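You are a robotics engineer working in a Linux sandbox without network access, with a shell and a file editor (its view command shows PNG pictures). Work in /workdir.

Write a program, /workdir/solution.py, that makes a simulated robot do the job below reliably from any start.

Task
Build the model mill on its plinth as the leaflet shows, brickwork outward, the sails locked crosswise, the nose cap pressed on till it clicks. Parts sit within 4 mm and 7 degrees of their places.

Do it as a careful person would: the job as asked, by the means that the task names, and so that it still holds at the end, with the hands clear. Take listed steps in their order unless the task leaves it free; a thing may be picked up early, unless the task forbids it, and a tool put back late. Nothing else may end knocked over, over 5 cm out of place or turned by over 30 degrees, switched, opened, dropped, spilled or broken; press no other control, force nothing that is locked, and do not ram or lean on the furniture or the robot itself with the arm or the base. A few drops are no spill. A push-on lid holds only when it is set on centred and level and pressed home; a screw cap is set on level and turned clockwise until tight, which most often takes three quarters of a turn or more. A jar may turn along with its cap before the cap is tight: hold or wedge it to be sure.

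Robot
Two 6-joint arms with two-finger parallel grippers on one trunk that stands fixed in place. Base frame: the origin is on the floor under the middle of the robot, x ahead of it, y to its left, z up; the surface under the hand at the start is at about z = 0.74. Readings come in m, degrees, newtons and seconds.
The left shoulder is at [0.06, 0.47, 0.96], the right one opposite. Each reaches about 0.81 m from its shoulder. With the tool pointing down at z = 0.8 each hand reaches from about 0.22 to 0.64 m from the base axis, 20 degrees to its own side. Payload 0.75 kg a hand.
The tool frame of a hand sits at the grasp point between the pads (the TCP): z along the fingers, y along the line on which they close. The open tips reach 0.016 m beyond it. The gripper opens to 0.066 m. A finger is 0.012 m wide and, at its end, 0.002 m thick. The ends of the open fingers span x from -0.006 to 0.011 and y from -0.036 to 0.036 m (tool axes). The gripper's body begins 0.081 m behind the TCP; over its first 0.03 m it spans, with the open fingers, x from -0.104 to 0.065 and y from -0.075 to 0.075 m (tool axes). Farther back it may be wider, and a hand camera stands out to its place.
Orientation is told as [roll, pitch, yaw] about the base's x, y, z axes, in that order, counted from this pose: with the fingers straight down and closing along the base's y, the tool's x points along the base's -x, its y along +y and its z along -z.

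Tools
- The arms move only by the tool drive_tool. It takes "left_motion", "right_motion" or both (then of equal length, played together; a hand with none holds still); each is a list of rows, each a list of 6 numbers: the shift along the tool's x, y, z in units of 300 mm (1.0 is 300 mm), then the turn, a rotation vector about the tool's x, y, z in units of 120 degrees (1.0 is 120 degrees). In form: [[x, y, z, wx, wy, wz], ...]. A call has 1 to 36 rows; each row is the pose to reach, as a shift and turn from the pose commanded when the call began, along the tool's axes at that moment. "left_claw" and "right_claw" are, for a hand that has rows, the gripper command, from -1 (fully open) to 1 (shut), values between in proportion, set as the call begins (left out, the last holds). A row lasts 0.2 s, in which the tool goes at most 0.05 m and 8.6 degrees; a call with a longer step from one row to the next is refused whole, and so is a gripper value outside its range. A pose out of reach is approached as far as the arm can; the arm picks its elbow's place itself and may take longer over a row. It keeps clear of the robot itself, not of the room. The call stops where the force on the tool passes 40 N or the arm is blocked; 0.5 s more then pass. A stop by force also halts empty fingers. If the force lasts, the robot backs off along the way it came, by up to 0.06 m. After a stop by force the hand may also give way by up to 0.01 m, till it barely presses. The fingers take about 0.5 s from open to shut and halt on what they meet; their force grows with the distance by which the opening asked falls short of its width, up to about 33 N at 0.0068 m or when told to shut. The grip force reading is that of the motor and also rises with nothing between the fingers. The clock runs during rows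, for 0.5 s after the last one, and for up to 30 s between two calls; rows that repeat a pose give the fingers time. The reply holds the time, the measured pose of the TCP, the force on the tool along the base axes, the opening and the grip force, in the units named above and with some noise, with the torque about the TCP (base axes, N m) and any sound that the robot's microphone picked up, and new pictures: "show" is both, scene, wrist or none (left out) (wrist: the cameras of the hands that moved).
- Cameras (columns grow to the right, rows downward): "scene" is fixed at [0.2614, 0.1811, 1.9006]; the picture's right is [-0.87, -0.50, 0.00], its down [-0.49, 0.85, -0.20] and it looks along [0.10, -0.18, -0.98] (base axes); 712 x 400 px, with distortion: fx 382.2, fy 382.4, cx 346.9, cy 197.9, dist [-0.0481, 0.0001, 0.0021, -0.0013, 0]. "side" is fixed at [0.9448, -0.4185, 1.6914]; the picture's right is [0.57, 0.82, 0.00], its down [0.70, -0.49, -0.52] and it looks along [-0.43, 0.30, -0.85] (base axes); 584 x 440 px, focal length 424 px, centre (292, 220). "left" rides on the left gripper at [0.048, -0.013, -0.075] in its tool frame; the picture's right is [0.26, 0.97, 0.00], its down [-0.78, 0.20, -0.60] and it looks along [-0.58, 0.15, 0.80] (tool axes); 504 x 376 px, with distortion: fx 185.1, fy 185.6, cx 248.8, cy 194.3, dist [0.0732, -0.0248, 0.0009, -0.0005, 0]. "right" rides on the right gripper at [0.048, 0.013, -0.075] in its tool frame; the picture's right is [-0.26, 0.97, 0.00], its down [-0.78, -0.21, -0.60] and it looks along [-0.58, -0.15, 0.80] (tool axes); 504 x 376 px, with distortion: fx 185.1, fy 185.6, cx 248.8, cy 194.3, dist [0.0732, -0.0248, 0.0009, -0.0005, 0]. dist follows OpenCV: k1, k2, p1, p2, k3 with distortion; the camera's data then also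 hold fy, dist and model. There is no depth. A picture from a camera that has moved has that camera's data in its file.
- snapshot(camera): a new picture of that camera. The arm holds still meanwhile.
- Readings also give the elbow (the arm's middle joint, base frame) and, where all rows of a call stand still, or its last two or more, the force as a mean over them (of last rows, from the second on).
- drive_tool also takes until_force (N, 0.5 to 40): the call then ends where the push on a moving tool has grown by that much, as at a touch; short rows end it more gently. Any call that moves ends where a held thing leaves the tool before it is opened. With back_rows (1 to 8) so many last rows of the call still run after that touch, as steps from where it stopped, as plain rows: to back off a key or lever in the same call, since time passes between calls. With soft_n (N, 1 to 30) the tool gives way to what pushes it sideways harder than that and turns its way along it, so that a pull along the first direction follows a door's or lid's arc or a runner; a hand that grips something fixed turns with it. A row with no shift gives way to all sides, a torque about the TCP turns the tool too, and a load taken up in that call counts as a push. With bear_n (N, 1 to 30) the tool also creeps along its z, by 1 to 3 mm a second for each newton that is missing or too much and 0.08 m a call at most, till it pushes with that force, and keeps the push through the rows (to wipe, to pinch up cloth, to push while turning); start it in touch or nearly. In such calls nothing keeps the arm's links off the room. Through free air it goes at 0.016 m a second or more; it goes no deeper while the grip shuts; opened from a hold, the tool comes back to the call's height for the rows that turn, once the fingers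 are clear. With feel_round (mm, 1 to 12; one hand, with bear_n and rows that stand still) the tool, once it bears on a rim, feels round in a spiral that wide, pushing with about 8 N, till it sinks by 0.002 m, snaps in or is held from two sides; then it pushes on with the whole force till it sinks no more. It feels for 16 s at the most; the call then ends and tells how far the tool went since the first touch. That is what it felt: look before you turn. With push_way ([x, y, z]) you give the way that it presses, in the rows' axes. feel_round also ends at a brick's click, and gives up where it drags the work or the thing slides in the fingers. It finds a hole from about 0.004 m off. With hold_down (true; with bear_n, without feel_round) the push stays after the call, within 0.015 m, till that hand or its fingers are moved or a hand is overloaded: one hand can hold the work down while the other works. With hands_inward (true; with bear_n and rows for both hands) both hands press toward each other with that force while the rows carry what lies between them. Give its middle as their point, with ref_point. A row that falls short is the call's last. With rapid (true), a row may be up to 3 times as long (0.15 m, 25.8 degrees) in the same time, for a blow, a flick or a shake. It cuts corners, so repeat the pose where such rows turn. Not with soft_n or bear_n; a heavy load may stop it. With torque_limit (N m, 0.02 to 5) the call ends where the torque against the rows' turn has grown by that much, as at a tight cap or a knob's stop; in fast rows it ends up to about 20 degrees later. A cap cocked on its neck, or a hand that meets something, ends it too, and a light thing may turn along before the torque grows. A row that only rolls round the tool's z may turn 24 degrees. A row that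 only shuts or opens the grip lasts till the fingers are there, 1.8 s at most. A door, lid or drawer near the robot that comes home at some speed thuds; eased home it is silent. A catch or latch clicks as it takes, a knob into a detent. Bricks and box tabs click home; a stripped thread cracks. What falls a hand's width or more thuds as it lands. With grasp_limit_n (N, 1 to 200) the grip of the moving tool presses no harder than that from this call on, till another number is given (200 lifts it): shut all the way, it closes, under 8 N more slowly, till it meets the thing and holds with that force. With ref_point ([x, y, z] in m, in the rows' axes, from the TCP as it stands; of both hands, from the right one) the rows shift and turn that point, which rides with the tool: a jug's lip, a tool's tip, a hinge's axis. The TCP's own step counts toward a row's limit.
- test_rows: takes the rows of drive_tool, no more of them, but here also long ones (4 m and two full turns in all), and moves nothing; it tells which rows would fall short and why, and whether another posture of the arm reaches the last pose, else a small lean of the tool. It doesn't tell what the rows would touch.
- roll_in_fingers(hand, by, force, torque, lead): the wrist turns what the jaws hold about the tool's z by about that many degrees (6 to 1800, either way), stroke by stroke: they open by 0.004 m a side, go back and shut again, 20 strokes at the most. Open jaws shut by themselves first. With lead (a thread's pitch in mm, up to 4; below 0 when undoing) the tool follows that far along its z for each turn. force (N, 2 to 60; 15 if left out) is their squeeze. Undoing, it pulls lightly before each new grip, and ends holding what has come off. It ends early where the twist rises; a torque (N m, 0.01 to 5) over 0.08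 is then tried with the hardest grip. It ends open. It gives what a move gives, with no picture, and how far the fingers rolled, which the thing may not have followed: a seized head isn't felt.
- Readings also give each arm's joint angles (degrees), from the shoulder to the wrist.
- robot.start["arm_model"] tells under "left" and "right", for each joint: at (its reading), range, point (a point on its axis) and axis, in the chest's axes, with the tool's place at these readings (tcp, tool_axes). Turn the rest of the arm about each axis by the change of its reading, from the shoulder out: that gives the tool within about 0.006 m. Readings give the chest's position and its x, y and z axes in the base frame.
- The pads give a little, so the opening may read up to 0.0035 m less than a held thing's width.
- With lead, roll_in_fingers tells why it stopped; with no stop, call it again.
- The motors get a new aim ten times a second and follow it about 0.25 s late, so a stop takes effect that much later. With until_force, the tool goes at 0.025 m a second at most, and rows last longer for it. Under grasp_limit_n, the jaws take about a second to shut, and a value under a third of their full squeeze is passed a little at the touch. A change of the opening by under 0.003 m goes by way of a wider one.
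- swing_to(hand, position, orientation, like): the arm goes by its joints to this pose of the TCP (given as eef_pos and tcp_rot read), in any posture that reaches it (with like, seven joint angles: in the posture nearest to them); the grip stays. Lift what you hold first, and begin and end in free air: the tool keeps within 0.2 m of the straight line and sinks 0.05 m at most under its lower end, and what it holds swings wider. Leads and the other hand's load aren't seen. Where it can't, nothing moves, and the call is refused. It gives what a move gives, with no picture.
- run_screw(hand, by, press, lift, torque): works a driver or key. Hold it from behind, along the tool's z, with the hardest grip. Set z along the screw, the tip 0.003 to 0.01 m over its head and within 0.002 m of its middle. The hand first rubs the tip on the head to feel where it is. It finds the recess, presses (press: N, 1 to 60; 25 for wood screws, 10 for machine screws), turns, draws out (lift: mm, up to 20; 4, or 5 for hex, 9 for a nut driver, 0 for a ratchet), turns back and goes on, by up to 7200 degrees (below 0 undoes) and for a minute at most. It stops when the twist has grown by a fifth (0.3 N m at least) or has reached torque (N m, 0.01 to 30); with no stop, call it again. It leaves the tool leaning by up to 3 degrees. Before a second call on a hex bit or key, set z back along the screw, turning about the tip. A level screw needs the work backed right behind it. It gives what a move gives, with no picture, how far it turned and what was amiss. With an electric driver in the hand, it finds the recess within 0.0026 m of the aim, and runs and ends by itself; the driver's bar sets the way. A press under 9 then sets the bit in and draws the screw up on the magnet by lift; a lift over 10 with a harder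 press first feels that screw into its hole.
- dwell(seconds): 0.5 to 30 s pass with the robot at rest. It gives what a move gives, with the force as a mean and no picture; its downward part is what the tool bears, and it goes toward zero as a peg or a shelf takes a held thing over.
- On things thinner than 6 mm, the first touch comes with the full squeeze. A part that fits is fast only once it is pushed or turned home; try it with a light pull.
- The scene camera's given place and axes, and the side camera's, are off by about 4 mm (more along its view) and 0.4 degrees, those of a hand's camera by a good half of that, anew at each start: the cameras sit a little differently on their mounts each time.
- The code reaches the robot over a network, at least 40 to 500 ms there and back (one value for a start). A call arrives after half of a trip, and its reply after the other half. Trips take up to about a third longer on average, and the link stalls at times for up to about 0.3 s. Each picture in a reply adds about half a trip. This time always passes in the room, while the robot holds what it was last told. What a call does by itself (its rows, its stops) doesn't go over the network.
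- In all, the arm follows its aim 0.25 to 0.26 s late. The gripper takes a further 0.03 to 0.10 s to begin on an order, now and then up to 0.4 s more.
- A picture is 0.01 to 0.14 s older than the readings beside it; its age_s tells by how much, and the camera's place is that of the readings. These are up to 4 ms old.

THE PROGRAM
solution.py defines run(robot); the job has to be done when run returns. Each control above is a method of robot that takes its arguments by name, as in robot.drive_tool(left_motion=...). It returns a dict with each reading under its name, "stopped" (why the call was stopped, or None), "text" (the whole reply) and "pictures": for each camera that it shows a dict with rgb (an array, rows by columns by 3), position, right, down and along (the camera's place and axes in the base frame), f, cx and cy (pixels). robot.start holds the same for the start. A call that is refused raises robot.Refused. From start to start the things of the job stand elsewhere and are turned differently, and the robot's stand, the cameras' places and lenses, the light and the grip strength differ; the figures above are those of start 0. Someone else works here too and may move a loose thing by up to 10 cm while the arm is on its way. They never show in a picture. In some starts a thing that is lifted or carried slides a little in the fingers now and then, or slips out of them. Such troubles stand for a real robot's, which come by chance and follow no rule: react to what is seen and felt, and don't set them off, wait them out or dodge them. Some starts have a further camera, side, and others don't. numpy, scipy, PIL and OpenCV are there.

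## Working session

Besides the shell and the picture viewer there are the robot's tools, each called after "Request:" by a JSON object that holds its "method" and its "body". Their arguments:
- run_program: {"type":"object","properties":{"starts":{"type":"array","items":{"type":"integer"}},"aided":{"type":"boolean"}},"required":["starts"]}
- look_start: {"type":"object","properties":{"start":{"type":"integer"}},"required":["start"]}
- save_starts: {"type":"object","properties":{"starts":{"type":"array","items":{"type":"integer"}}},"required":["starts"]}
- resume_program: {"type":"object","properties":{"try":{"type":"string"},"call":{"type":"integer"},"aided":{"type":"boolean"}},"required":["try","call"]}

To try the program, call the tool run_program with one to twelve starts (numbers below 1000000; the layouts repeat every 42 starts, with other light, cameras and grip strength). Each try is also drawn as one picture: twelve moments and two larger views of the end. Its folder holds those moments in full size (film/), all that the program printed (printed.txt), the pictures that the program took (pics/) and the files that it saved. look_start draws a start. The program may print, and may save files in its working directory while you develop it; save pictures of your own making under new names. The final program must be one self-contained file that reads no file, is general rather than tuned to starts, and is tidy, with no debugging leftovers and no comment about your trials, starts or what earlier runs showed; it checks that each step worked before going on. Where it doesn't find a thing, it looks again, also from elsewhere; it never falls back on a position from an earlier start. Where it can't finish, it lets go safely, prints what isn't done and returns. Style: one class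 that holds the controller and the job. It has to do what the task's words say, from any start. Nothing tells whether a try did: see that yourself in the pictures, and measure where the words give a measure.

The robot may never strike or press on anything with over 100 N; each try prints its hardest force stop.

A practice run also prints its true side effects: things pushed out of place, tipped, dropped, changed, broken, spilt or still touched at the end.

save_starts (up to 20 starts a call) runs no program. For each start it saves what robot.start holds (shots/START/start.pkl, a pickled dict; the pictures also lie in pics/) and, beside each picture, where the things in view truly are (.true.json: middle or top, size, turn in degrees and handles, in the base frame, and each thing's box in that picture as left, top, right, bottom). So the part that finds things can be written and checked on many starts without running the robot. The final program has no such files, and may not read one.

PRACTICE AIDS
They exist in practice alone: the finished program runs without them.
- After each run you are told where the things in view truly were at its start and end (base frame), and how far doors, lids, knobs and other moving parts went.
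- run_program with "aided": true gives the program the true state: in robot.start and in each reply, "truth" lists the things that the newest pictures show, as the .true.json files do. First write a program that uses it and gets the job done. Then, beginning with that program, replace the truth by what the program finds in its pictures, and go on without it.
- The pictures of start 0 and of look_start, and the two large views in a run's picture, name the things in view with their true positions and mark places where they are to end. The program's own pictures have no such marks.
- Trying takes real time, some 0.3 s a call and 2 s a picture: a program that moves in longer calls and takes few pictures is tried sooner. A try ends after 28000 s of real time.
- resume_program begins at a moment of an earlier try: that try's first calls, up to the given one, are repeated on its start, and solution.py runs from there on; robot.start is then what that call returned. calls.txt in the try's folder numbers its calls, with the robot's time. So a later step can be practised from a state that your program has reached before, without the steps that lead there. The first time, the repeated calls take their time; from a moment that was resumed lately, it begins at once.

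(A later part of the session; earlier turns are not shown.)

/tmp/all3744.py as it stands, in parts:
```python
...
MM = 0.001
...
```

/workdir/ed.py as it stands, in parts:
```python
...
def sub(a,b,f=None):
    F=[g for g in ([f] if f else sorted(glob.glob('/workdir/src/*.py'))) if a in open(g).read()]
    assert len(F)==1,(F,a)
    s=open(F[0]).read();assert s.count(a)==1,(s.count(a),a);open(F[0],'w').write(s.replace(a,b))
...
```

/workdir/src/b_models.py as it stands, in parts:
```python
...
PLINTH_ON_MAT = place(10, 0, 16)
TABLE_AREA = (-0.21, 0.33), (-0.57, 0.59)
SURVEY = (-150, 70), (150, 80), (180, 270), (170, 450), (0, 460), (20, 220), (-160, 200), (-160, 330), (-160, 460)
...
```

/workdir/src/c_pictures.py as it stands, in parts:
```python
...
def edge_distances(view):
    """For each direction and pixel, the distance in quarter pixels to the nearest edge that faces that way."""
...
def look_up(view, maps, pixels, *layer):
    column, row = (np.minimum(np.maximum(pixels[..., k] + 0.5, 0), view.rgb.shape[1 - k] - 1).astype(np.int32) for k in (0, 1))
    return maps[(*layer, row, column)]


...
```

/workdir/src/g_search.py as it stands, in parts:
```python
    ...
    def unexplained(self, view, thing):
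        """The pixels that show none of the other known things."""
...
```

```bash
cd /workdir; cat src/g_search.py src/z_end.py mk.py ed.py; cat dev/harness.py dev/off.py dev/exp_survey.py; cat tmp/s1.sh tmp/s1.py
```

```text
    # ------------------------------------------------------------ finding things

    def find_mat(self):
        """Finds the green plinth and the mat that it stands on; the mat's pose then anchors the estimate."""
        spots = level_grid((0.2, 0.85), (-0.45, 0.45), 5 * MM) + Z * (TABLE_HEIGHT + MAT_THICKNESS)
        for camera in (self.cameras + [arm.camera for arm in self.arms]) * 2:
            view = self.snapshot(camera)
            green = look_up(view, tint_of(view, ("green",)), project(view, carry(inverse(view.pose), spots + PLINTH_ON_MAT[:3, 3])))
            guess = pose(spots.reshape(-1, 3)[np.argmax(cv2.blur(np.float32(green), (30, 30)))]) @ PLINTH_ON_MAT
            fit = align(self.plinth.model, [self.sight(view, guess, self.plinth)], np.diag(spread(np.array([6, 6, 1]), np.array([0.1, 0.1, 2])) ** 2), self.random)
            if fit.score > DOUBTFUL:
                guess = guess @ fit.move @ inverse(PLINTH_ON_MAT)
                fit = align(self.mat.model, [self.sight(view, guess, self.mat)], np.diag(spread(np.array([3, 3, 1]), np.array([0.1, 0.1, 1])) ** 2), self.random)
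                self.put(self.mat, guess @ fit.move, spread(0, 0))
                self.put(self.plinth, self.mat.value @ PLINTH_ON_MAT, spread(np.array([0.6, 0.6, 0.3]), np.array([0.1, 0.1, 0.4])))
                self.room = [(shape(SURROUNDINGS, pitch=500), self.mat.value), (shape(ROBOT_STAND, pitch=500), np.eye(4))]
                self.track(view, self.mat, needed=DOUBTFUL)
                return
        raise Trouble("the plinth was not found")

    def guesses(self, view, thing, frames, shifts, tolerance):
        """For each pose, its best shift and how well the picture bears that out; the best come first."""
        back, blockers, tint, found = inverse(view.pose), self.sight(view, frames[0], thing)[2], tint_of(view, thing.model.colours), []
        for frame in frames:
            edges = visible_edges(view, thing.model, back @ frame, blockers, 110)
            pixels = project(view, np.float32(carry(back @ frame, edges.points) + (shifts @ back[:3, :3].T)[:, None]))
            scores = edge_support(view, edges, pixels, tolerance, tint) @ edges.weight / (edges.weight.sum() + 4)
            found.append((scores.max(), shifted(frame, shifts[scores.argmax()])))
        return sorted(found, key=lambda guess: -guess[0])

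    def find_leaflet(self, views):
        """Places the leaflet's easel, which the arms have to keep clear of; unseen, it is taken to be close by."""
        frames = [self.mat.value @ place(240, 0, -11, yaw) for yaw in range(-18, 19, 3)]
        shifts = level_grid((-0.07, 0.09), (-0.18, 0.18), 7 * MM).reshape(-1, 3)
        best = DOUBTFUL, self.mat.value @ place(190, 0, -11)
        for _, guess in [guess for view in views for guess in self.guesses(view, self.leaflet, frames, shifts, 3)[:2]]:
            fit = align(self.leaflet.model, [self.sight(view, guess, self.leaflet) for view in views], np.diag(spread(4, 1) ** 2), self.random)
            best = max(best, (fit.score, guess @ fit.move), key=lambda choice: choice[0])
        self.put(self.leaflet, best[1], spread(0, 0))

    def laid_down(self, model, frame):
        """The pose lowered onto the mat or the table."""
        corners = carry(inverse(self.mat.value) @ frame, model.corners)
        ground = np.where((np.abs(corners[:, :2]) < MAT_HALF).all(1), 0, -MAT_THICKNESS)
        return shifted(frame, Z * (ground - corners[:, 2]).max())

    def unexplained(self, view, thing):
        """The pixels that show none of the other known things."""
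        free = np.ones(view.rgb.shape[:2], np.uint8)
        bare = 1 if thing.model.colours[0] == "white" else 2  # the mat's label counts as bare mat unless the thing is white too
        for other, frame in view.fingers + self.blockers(view, thing):
            for solid in other.solids[bare if other is self.mat.model else 0:]:
                corners = carry(frame, solid)
                if corners[:, 2].min() > 0:
                    cv2.fillConvexPoly(free, cv2.convexHull(np.int32(project(view, corners))), 0)
        return cv2.erode(free, np.ones((3, 3), np.uint8), iterations=2 if view.camera.holder else 1)

    def likely_spots(self, thing, views, count):
        """Places on the table where the pictures show the thing's colour among edges, and no known thing."""
        model, pitch = thing.model, 5 * MM
        spots = carry(self.mat.value, level_grid(*TABLE_AREA, pitch) + Z * ((model.high - model.low).min() / 2 - 4 * MM))
        total, weights = 0, 0.05
        for view in views:
            points = carry(inverse(view.pose), spots)
            pixels, scale = project(view, points), view.focal[0] / np.linalg.norm(points, axis=2)
            seen = in_sight(Record(**{**vars(view), "fingers": []}), points.reshape(-1, 3), []).reshape(scale.shape)
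            steep = np.maximum(unit(view.pose[:3, 3] - spots)[..., 2], 0) ** 2
            weight = seen * look_up(view, self.unexplained(view, thing), pixels) * np.minimum(scale * MM, 1) * steep
            busy = np.mean(look_up(view, edge_distances(view), pixels, slice(None)) < 3.2 * scale * min(model.radius, 30 * MM) + 4, 0)
            total = total + weight * busy ** 3 * look_up(view, tint_of(view, model.colours[:1]), pixels) / 255
            weights = weights + weight
        likelihood = cv2.GaussianBlur(np.float32(total / weights), (0, 0), 0.3 * model.radius / pitch)
        balls = np.insert(spots.reshape(-1, 1, 3), 3, 0, 2)
        likelihood[self.clearance(balls, [thing, self.mat], furniture=False).reshape(scale.shape) < 0.5 * min(model.radius, 24 * MM)] = 0
        likelihood[(np.abs(carry(inverse(self.leaflet.value), spots) - 0.2 * X) < 0.21).all(2)] = 0
        for spot in thing.false_spots:
            likelihood[np.linalg.norm(spots - spot, axis=2) < 25 * MM] *= 0.2
        self.likelihood = likelihood.copy()  # DEV
        for _ in range(count):
            best = np.unravel_index(likelihood.argmax(), likelihood.shape)
            if likelihood[best] > 0.02:
                yield spots[best]
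            likelihood[np.linalg.norm(spots - spots[best], axis=2) < max(model.radius, 30 * MM)] = 0

    def judge(self, thing, guess, deviations, views):
        """Refines a guess in the pictures that show it best; gives its score and pose."""
        model = thing.model
        sights = [self.sight(view, guess, thing) for view in self.best_views(thing, carry(guess, model.centre), views)]
        factor = adjoint(pose(model.centre, guess[:3, :3].T)) * deviations
        fit = align(model, sights, factor @ factor.T, self.random)
        frame = guess @ fit.move
        paint = paint_match(model, [self.sight(view, frame, thing) for view in views if model.patches])
        for other in self.things():
            if other is not thing:
                inside = depth_outside(model.planes, carry(inverse(frame) @ self.where(other), other.model.skin)) < -3.5 * MM
                if inside.sum() > 2 or np.linalg.norm(carry(frame, model.centre) - self.middle(other)) < 9 * MM:
                    return 0, frame
        return fit.score * (0.3 + 0.7 * paint) * fit.length / (fit.length + 10), frame

    def best_views(self, thing, centre, views):
        def worth(view):
            points = carry(inverse(view.pose), centre + box(1, 1, (0, 0.5)) * thing.model.radius)
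            return np.mean(in_sight(view, points, self.sight(view, pose(centre), thing)[2])) ** 2 * view.focal[0] / np.linalg.norm(points[0])

        worths = np.array([worth(view) for view in views])
        return [views[k] for k in np.argsort(-worths)[:3] if worths[k] > 0.3 * worths.max()]

    def identify(self, thing, spot, views):
        """The best of the ways in which the thing may lie at about that spot: its score and pose."""
        model, best = thing.model, (0, None)
        count = max(24 // sum(like[2, 2] > 0 for like in model.likenesses), 1)
        turns = [rotation(Z * yaw * 15 * DEG) @ rest for rest in model.rests for yaw in range(count if abs(rest[2, 2]) > 0.99 else 24)]
        deviations = spread(np.array([3, 3, 1.5]), np.array([2.5, 2.5, 6]))
        on_mat = carry(inverse(self.mat.value), spot)
        beyond = np.abs(on_mat[:2]) - MAT_HALF
        if abs(beyond.max()) < model.radius:
            outward = np.eye(3)[beyond.argmax()] * np.sign(on_mat)
            turns += [rotation(np.cross(Z, outward) * min(0.8 * MAT_THICKNESS / model.radius, 0.3)) @ turn for turn in turns]
            deviations = spread(3, np.array([5, 5, 6]))
        frames = [self.laid_down(model, pose(spot - turn @ model.centre, turn)) for turn in turns]
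        masks = {view: self.unexplained(view, thing) for view in self.best_views(thing, spot, views)}
        for view in list(masks)[:1]:
            reach = max(0.4 * model.radius, 9 * MM)
            tolerance = max(2.5, 0.14 * model.radius * view.focal[0] / np.linalg.norm(spot - view.pose[:3, 3]))
            guesses = self.guesses(view, thing, frames, level_grid((-reach, reach), (-reach, reach), reach / 5).reshape(-1, 3), tolerance)
            tried = []
            for score, guess in guesses:
                if score > max(0.2, 0.7 * guesses[0][0]) and len(tried) < 8:
                    if all(np.trace(np.swapaxes(old @ model.likenesses, 1, 2)[:, :3, :3] @ guess[:3, :3], 0, 1, 2).max() < 2.86 for old in tried):
                        tried.append(guess)
                        score, frame = self.judge(thing, guess, deviations, views)
                        new = max(look_up(seen, mask, project(seen, carry(inverse(seen.pose) @ frame, model.skin))).mean()
                                  for seen, mask in masks.items())
                        best = max(best, (score * min(new / 0.6, 1), frame), key=lambda choice: choice[0])
        return best

    def find(self, thing, views, needed, anywhere):
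        """Looks for a part in the pictures: in its holders, then all over the table."""
        choices = [self.judge(thing, self.mat.value @ holder, spread(1.5, 1.5), views) for holder in thing.holders]
        choices = [(score + 0.1, frame) for score, frame in choices if score > DOUBTFUL] + [(0, None)]
        for spot in self.likely_spots(thing, views, 5) if anywhere and max(score for score, _ in choices) < SURE + 0.1 else ():
            choices.append(self.identify(thing, spot, views))
            if choices[-1][0] > SURE + 0.2:
                break
        score, frame = max(choices, key=lambda choice: choice[0])
        thing.score = score  # DEV
        if score > needed:
            self.put(thing, frame, spread(2, min(0.1 / thing.model.radius, 5)))

    def find_missing(self, views):
        """Looks for the large parts first; they then help to place the pictures in which the rest is sought."""
        for least, needed in ((30 * MM, SURE + 0.1), (0, SURE - 0.1)):
            for thing in sorted(self.parts, key=lambda thing: (len(thing.holders) < 4, -thing.model.radius)):
                if not thing.known and thing.model.radius > least:
                    self.find(thing, views, needed, anywhere=not least or not thing.holders)
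            if least:
                self.study_again(views)

    def look_over(self, spots, distance):
        """Pictures of places on the table from above, each by the hand on that side."""
        views = []
        for spot in spots:
            arm = self.arms[int(spot[1] < self.mat.value[1, 3] / 2)]
            if np.linalg.norm((self.other(arm).tool[:3, 3] - spot)[:2]) < 0.25:
                self.go_home(self.other(arm))
            if self.face(arm, spot, [distance, distance + 0.04], lambda ways: 5 * (1 - ways[:, 2])):
                views.append(self.look(arm.camera))
        return views

    def survey(self):
        for arm in self.arms:
            self.regain_aim(arm)
            self.calibrate_camera(arm)
            self.go_home(arm)
        self.find_mat()
        self.find_leaflet([self.look(camera) for camera in self.cameras])
        views = [self.look(camera) for camera in self.cameras]
        for arm in self.arms:
            for way in ((0, 0.3, 1), (-1, -0.3, 0.7), (0.2, 1, 0.6), (-0.6, 0.6, 1)):
                way = unit(np.multiply(way, (1, arm.side, 1)))
                if self.face(arm, self.plinth.value[:3, 3], [0.11, 0.14], lambda ways: 6 * (1 - ways @ way)):
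                    self.look(arm.camera)
            views += self.look_over(carry(self.mat.value, np.array([(x, y * arm.side, 0) for x, y in SURVEY]) * MM), 0.17)
            self.go_home(arm)
            self.calibrate_camera(arm)
        self.views = views  # DEV
        self.find_missing(views)


def run(robot):
    MillBuilder(robot).build()
import sys,glob
def source(final=False):
    P=[open(f).read().strip('\n') for f in sorted(glob.glob('/workdir/src/*.py'))]
    s=''.join(('\n\n' if p.startswith(' ') else '\n\n\n')*(i>0)+p for i,p in enumerate(P))+'\n'
    return ''.join(l for l in s.splitlines(True) if not(final and '# DEV' in l))
if __name__=='__main__':
    a=sys.argv[1:]
    s=source(not a)+''.join(open(f'/workdir/dev/{n}.py').read() for n in (['harness']+a if a else []))
    open('/workdir/solution.py','w').write(s);compile(s,'s','exec');print(len(s.splitlines()),'lines')
import glob
def sub(a,b,f=None):
    F=[g for g in ([f] if f else sorted(glob.glob('/workdir/src/*.py'))) if a in open(g).read()]
    assert len(F)==1,(F,a)
    s=open(F[0]).read();assert s.count(a)==1,(s.count(a),a);open(F[0],'w').write(s.replace(a,b))
def method(name,new):
    import re
    for g in glob.glob('/workdir/src/*.py'):
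        s=open(g).read();m=re.search(r'^( *)(@staticmethod\n *)?def '+name+r'\(.*\n(\1 .*\n|\n(?=\n*\1 ))*',s,re.M)
        if m:open(g,'w').write(s[:m.start()]+new.strip('\n')+'\n'+s[m.end():] if new.strip() else s[:m.start()]+s[m.end():].lstrip('\n'));return
    raise KeyError(name)
import pickle,time,os,sys,gzip,resource,traceback
np.set_printoptions(precision=2,suppress=True,linewidth=170)
cv2.setNumThreads(1)
LOGF=None
def log(*a):
    global LOGF
    if LOGF is None: LOGF=sys.stdout if os.environ.get('OFFLINE') else open('log.txt','w',buffering=1)
    print(*a,file=LOGF)
def mmdeg(t): return (t/spread(1,1)).round(1)
class Rec:
    def __init__(s,r):
        s.r=r;s.start=r.start;s.Refused=r.Refused;s.n=0;s.t=0;s.truth={};s.f=open('calls.pkl','wb');s.save('start',{},r.start)
    def save(s,k,kw,r):
        if isinstance(r,dict):
            s.t=r.get('time',s.t);r=dict(r);r['pictures']={c:{**p,'rgb':cv2.imencode('.png',np.asarray(p['rgb'],np.uint8),[cv2.IMWRITE_PNG_COMPRESSION,1])[1]} for c,p in (r.get('pictures') or {}).items()}
            for l in r.get('text','').split('\n'):
                if any(w in l for w in('sound','click','thud','heard')): log('   SOUND',s.n,l)
        pickle.dump((k,kw,r),s.f);s.f.flush()
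    def __getattr__(s,k):
        def call(**kw):
            try:r=getattr(s.r,k)(**kw)
            except s.Refused as e:s.save(k,kw,str(e));log('REFUSED',k,e);raise
            s.n+=1;s.save(k,kw,r);return r
        return call
def load_calls(d):
    L=[];f=open(d+'/calls.pkl','rb')
    while True:
        try:L.append(pickle.load(f))
        except Exception:return L
def unpack(r): return {**r,'pictures':{c:{**p,'rgb':cv2.imdecode(p['rgb'],1)} for c,p in r['pictures'].items()}}
class Diverged(BaseException):pass
class Replay:
    class Refused(Exception):pass
    def __init__(s,d,n=0):
        s.L=[c for c in load_calls(d)];s.start=unpack(s.L[0][2]);s.n=n;s.t=0
        s.i=[i for i,c in enumerate(s.L) if isinstance(c[2],dict)][n]
    def __getattr__(s,k):
        def call(**kw):
            s.i+=1
            if s.i>=len(s.L):raise Diverged('end')
            k0,kw0,r=s.L[s.i]
            if k0!=k or kw0.get('camera')!=kw.get('camera'):raise Diverged(f'call {s.n+1}: {k} {kw.get("camera")} vs {k0} {kw0.get("camera")}')
            if isinstance(r,str):raise s.Refused(r)
            s.n+=1;s.t=r.get('time',s.t);return unpack(r)
        return call
class Pk(pickle.Pickler):
    def persistent_id(s,o):
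        if o is Record:return 'Record'
        if isinstance(o,Record) and id(o) in s.models:return s.models[id(o)]
def model_table(b):
    T={t.name:t.model for t in(b.mat,b.plinth,b.leaflet)};T.update({s.name:s.model for s in b.steps});T.update(f0=b.fingers[0],f1=b.fingers[1]);return T
def save_state(b,fn,**more):
    with open(fn,'wb') as f:
        p=Pk(f,2);p.models={id(m):n for n,m in model_table(b).items()};p.dump({**{k:v for k,v in vars(b).items() if k not in('robot','steps','views')},**more})
def load_state(b,fn):
    T=model_table(b);T['Record']=Record;u=pickle.Unpickler(open(fn,'rb'));u.persistent_load=lambda k:T[k];vars(b).update(u.load())
def slim(v): return Record(**{**vars(v),'image':None,'distances':None,'tints':{}})
def overlay(b,v,sc=2,only=None,crop=None):
    o=cv2.resize((255*(v.rgb[...,::-1]/255)**.75).astype(np.uint8),None,fx=sc,fy=sc,interpolation=cv2.INTER_CUBIC)
    for t in b.things() if only is None else only:
        _,f,bl=b.sight(v,b.where(t),t);e=visible_edges(v,t.model,f,bl,2000)
        for p,ol in zip(e.pixels,e.outline):cv2.circle(o,tuple(np.rint(((p+.5)*sc-.5)*16).astype(int).tolist()),12,(255,0,255) if ol else (255,255,0),-1,cv2.LINE_AA,4)
    if crop is not None:
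        c=project(v,carry(inverse(v.pose),crop[0]));w,h=crop[1:];x,y=np.clip(c-[w,h],0,v.size-[2*w,2*h]);o=o[int(y*sc):int(y*sc)+int(2*h*sc),int(x*sc):int(x*sc)+int(2*w*sc)]
    return o
def montage(I,cols,out):
    h=max(i.shape[0] for i in I);w=max(i.shape[1] for i in I);O=np.zeros((h*((len(I)+cols-1)//cols),w*cols,3),np.uint8)
    for k,i in enumerate(I):O[k//cols*h:k//cols*h+i.shape[0],k%cols*w:k%cols*w+i.shape[1]]=i
    cv2.imwrite(out,O)
def short(t): return ''.join(w[:4] for w in t.name.replace('window ','').split())
import os,sys
os.environ['OFFLINE']='1';os.environ['OMP_NUM_THREADS']='1';os.environ['OPENBLAS_NUM_THREADS']='1'
sys.path.insert(0,'/workdir');import mk
_fn=f'/tmp/all{os.getpid()}.py';_s=mk.source()+open('/workdir/dev/harness.py').read();open(_fn,'w').write(_s);exec(compile(_s,_fn,'exec'))
def use(n): exec(compile(open(f'/workdir/dev/{n}.py').read(),f'/workdir/dev/{n}.py','exec'),globals());return globals()
def free_survey(cls,d,upto=999):
    b=cls(Replay(d));R=b.robot;done=set();b.views=[]
    while R.i+1<len(R.L) and R.n<upto:
        k,kw,r=R.L[R.i+1]
        if k!='snapshot':b.note(getattr(R,k)());continue
        c=[c for c in b.cameras+[a.camera for a in b.arms] if c.name==kw['camera']][0]
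        if c.holder and c not in done:done.add(c);b.calibrate_camera(c.holder)
        elif not b.mat.known:b.find_mat();b.find_leaflet([b.look(c) for c in b.cameras])
        else:b.views.append(b.look(c))
    return b
def _hook(t,e,tb):
    for f in traceback.extract_tb(tb)[-4:]:print(' ',f.name,f.lineno,f.line[:150])
    print(t.__name__,e)
sys.excepthook=_hook
class Dev(MillBuilder):
    def look(s,camera,*f,**k):
        v=super().look(camera,*f,**k);log(f'  [{s.robot.n}] look',camera.name,' '.join(f'{short(t)}:{x:.2f}' for t,x in v.scores.items()));return v
    def find_missing(s,views): pass
def run(robot):
    b=Dev(Rec(robot))
    try:b.survey()
    except Exception:log(traceback.format_exc());print('EXC')
    for a in b.arms:log(a.name,a.offsets.value/DEG,mmdeg(twist_between(pose(a.shoulder),a.base.value)),mmdeg(twist_between(a.lens,a.camera.value)))
    log(time.process_time(),resource.getrusage(0).ru_maxrss//1024)
cd /workdir; python3 tmp/s1.py a runs/015_start{0,2,3,7} > tmp/o1 2>&1 & python3 tmp/s1.py b runs/015_start{10,12,31,36} > tmp/o2 2>&1; wait; cat tmp/o1 tmp/o2
import sys;sys.path.insert(0,'/workdir/dev')
import off
from off import *
import kin,glob
Dev=use('exp_survey')['Dev'];off.log=lambda *a:0
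NM={'doorstep':'doorstep block','deck':'gallery deck','head':'mill head','roof':'mill roof','fantail':'mill fantail'}
I=[]
for d in sys.argv[2:]:
    b=free_survey(Dev,d);s=int(d.split('start')[1])
    t=time.time();MillBuilder.find_missing(b,b.views);t=time.time()-t
    T=kin.truth(s);o=[x for x in T if x['name']=='door wall'][0]['centre']-np.array([-.105,.27,.031]);out=[]
    for p in b.parts:
        n=NM.get(p.name,'window wall' if 'window' in p.name else 'gallery railing' if 'railing' in p.name else p.name)
        e=[np.linalg.norm(carry(inverse(b.mat.value),b.middle(p))+o-x['centre'])*1e3 for x in T if x['name']==n]
        if (e and min(e)>2.5) or p.score<.62 or p.name=='doorstep' or p.value[2,2]<.95:out.append(f'{short(p)}:{p.score:.2f}'+(f'/e{min(e):.0f}' if e else '')+f'/t{np.degrees(np.arccos(p.value[2,2])):.0f}')
    print(s,f'{t:.0f}s',mmdeg(twist_between(b.mat.value,b.leaflet.value)).round(),*out);save_state(b,f'/workdir/tmp/sv{s}.pkl')
    for p in b.parts:
        if p.name in('doorstep','ring','nose cap','dark sail'):
            v=b.best_views(p,b.middle(p),b.views)[:1] if p.known else []
            I.append(overlay(b,v[0],*( (1.2,[p],(b.middle(p),75,75)) if 'sail' in p.name else (3.6,[p],(b.middle(p),25,25)))) if v else np.zeros((9,9,3),np.uint8))
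montage(I,8,f'/workdir/tmp/{sys.argv[1]}.png')
```

```bash
cd /workdir; python3 - <<'E'
from ed import *
sub('''            weight = seen * look_up(view, self.unexplained(view, thing), pixels) * np.minimum(scale * MM, 1) * steep
            busy = np.mean(look_up(view, edge_distances(view), pixels, slice(None)) < 3.2 * scale * min(model.radius, 30 * MM) + 4, 0)
''','''            free = self.unexplained(view, thing)
            weight = seen * look_up(view, free, pixels) * np.minimum(scale * MM, 1) * steep
            distances = np.array([cv2.distanceTransform(layer | 1 - free, cv2.DIST_L2, 3) for layer in edge_distances(view)])
            busy = np.mean(look_up(view, distances, pixels, slice(None)) < 0.8 * scale * min(model.radius, 30 * MM) + 1, 0)
''')
E
bash tmp/s1.sh
```

```text
0 32s [220.  -3.  -5.  -0.   0.  -1.] door:0.41/e787/t9
2 31s [232.  40.  -4.   0.   1.  -0.] door:0.88/e1/t3
3 20s [235.  11.  -5.  -0.   0.  -9.] door:0.88/e1/t1
7 41s [209.  13.  -6.  -0.   1.   0.] door:0.70/e1/t89 widestor:0.60/e1/t1
10 37s [235. -56.  -4.  -0.   0.   7.] door:0.48/e2/t48 deck:0.61/e1/t0
12 35s [191.   2.  -5.  -0.   0.  -1.] door:0.74/e1/t58 widestor:0.59/e1/t1
31 19s [ 217. -109.   -5.   -0.    0.    6.] door:0.73/e1/t47
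36 28s [230.  44.  -5.  -0.   1.  -5.] door:0.66/e1/t57 roof:0.79/e1/t31
```

View /workdir/start0/pics/000_side.png

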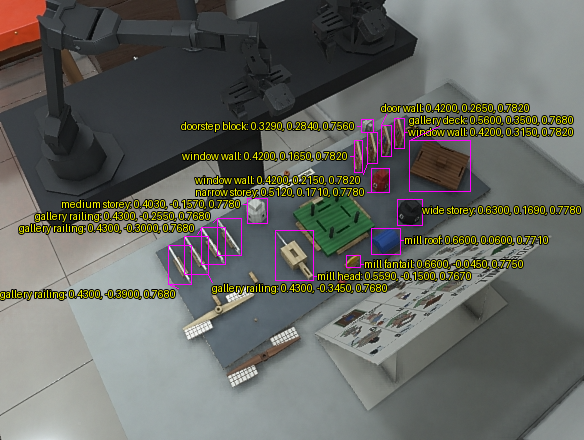

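```bash
cd /workdir; cat tmp/s3.py; cat tmp/p.py; python3 tmp/s3.py "0:doorstep"
```

```text
import sys;sys.path.insert(0,'/workdir/dev')
import off
from off import *
Dev=use('exp_survey')['Dev'];off.log=lambda *a:0
I=[]
class D(Dev):
    def judge(s,t,g,dv,V):
        r=super().judge(t,g,dv,V)
        if t.name in names:J.append((t,r))
        return r
for a in sys.argv[1:]:
    d,*names=a.split(':');J=[]
    b=free_survey(D,d if '/' in d else 'runs/015_start'+d);MillBuilder.find_missing(b,b.views)
    seen=[]
    for t,(sc,f) in sorted(J,key=lambda j:-j[1][0]):
        if any(np.linalg.norm(f[:3,3]-p)<.03 and t is u for u,p in seen) or sum(t is u for u,p in seen)>=2:continue
        seen.append((t,f[:3,3]));old=t.value;t.value=f;V=b.best_views(t,b.middle(t),b.views);S=[b.sight(v,f,t) for v in V]
        print(d,t.name,round(sc,2),(carry(inverse(b.mat.value),b.middle(t))*1e3).round(),[(v.camera.name[0],round(float(align(t.model,[x],np.diag(spread(.01,.01)**2),b.random).score),2),round(float(paint_match(t.model,[x])),2)) for v,x in zip(V,S)])
        I+=([overlay(b,v,2.2,[t],(b.middle(t),36,36)) for v in V]+[np.zeros((9,9,3),np.uint8)]*3)[:3];t.value=old
montage(I,9,'/workdir/tmp/a.png')
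import sys;sys.path.insert(0,'/workdir/dev')
import off
from off import *
Dev=use('exp_survey')['Dev'];off.log=lambda *a:0
I=[]
class D(Dev):
    def identify(s,t,spot,V):
        r=super().identify(t,spot,V)
        if t.name=='doorstep':print((carry(inverse(s.mat.value),spot)*1e3).round(),round(r[0],2),end='; ');s.L=s.likelihood
        return r
for d in(0,10):
    b=free_survey(D,f'runs/015_start{d}');t=time.time();MillBuilder.find_missing(b,b.views);print(time.time()-t,b.L.max());I.append(cv2.resize(cv2.cvtColor(np.uint8(np.clip(b.L[::-1,::-1]*600,0,255)),8),None,fx=3,fy=3))
montage(I,2,'tmp/a.png')
0 doorstep 0.53 [  70. -433.    1.] [('r', 0.57, 1.0), ('r', 0.51, 1.0), ('r', 0.52, 1.0)]
0 doorstep 0.47 [ 178. -250.   20.] [('r', 0.34, 1.0), ('r', 0.61, 1.0), ('r', 0.48, 1.0)]
```

```bash
cd /workdir; cp tmp/a.png tmp/b.png; sed -i 's/for d in(0,10)/for d in(0,)/' tmp/p.py; python3 tmp/p.py; python3 - <<'E'
import cv2,numpy as np
a=cv2.imread('/workdir/tmp/a.png');b=cv2.imread('/workdir/tmp/b.png')[:,:960]
a=a[:,:960];cv2.imwrite('/workdir/tmp/a.png',np.vstack([a,b]))
E
```

```text
[-210.  -10.    8.] 0.33; [-210.  280.    8.] 0.28; [ 170. -420.    8.] 0.41; [ 175. -230.    8.] 0.39; [  95. -425.    8.] 0.29; 36.27111744880676 0.71728253
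```

View /workdir/tmp/a.png

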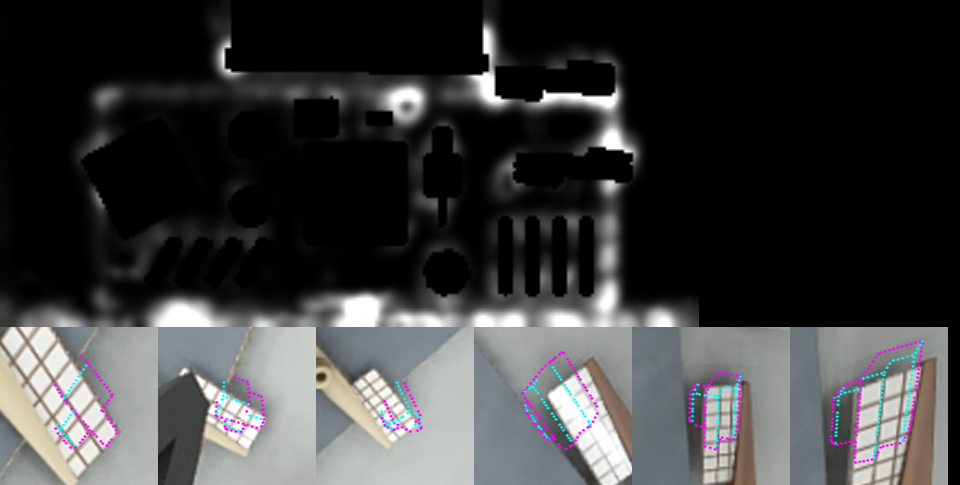

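```bash
cd /workdir; python3 - <<'E'
from ed import *
sub('(0, 0), 0.3 * model.radius / pitch)','(0, 0), 0.3 * model.radius / pitch, borderType=cv2.BORDER_CONSTANT)')
sub('reach = max(0.4 * model.radius, 9 * MM)','reach = max(0.4 * model.radius, 13 * MM)')
sub('TABLE_AREA = (-0.21, 0.33)','TABLE_AREA = (-0.205, 0.33)')
E
bash tmp/s1.sh
```

```text
0 37s [220.  -3.  -5.  -0.   0.  -1.] door:0.61/e1/t89
2 32s [232.  40.  -4.   0.   1.  -0.] door:0.88/e1/t3
3 22s [235.  11.  -5.  -0.   0.  -9.] door:0.88/e1/t1
7 42s [209.  13.  -6.  -0.   1.   0.] door:0.70/e1/t89 widestor:0.60/e1/t1
10 41s [235. -56.  -4.  -0.   0.   7.] leftwall:0.74/e3/t1 door:0.49/e2/t48 deck:0.61/e1/t0
12 38s [191.   2.  -5.  -0.   0.  -1.] door:0.73/e1/t58 widestor:0.59/e1/t1
31 21s [ 217. -109.   -5.   -0.    0.    6.] door:0.73/e1/t47
36 30s [230.  44.  -5.  -0.   1.  -5.] door:0.65/e1/t58 roof:0.79/e1/t31
```

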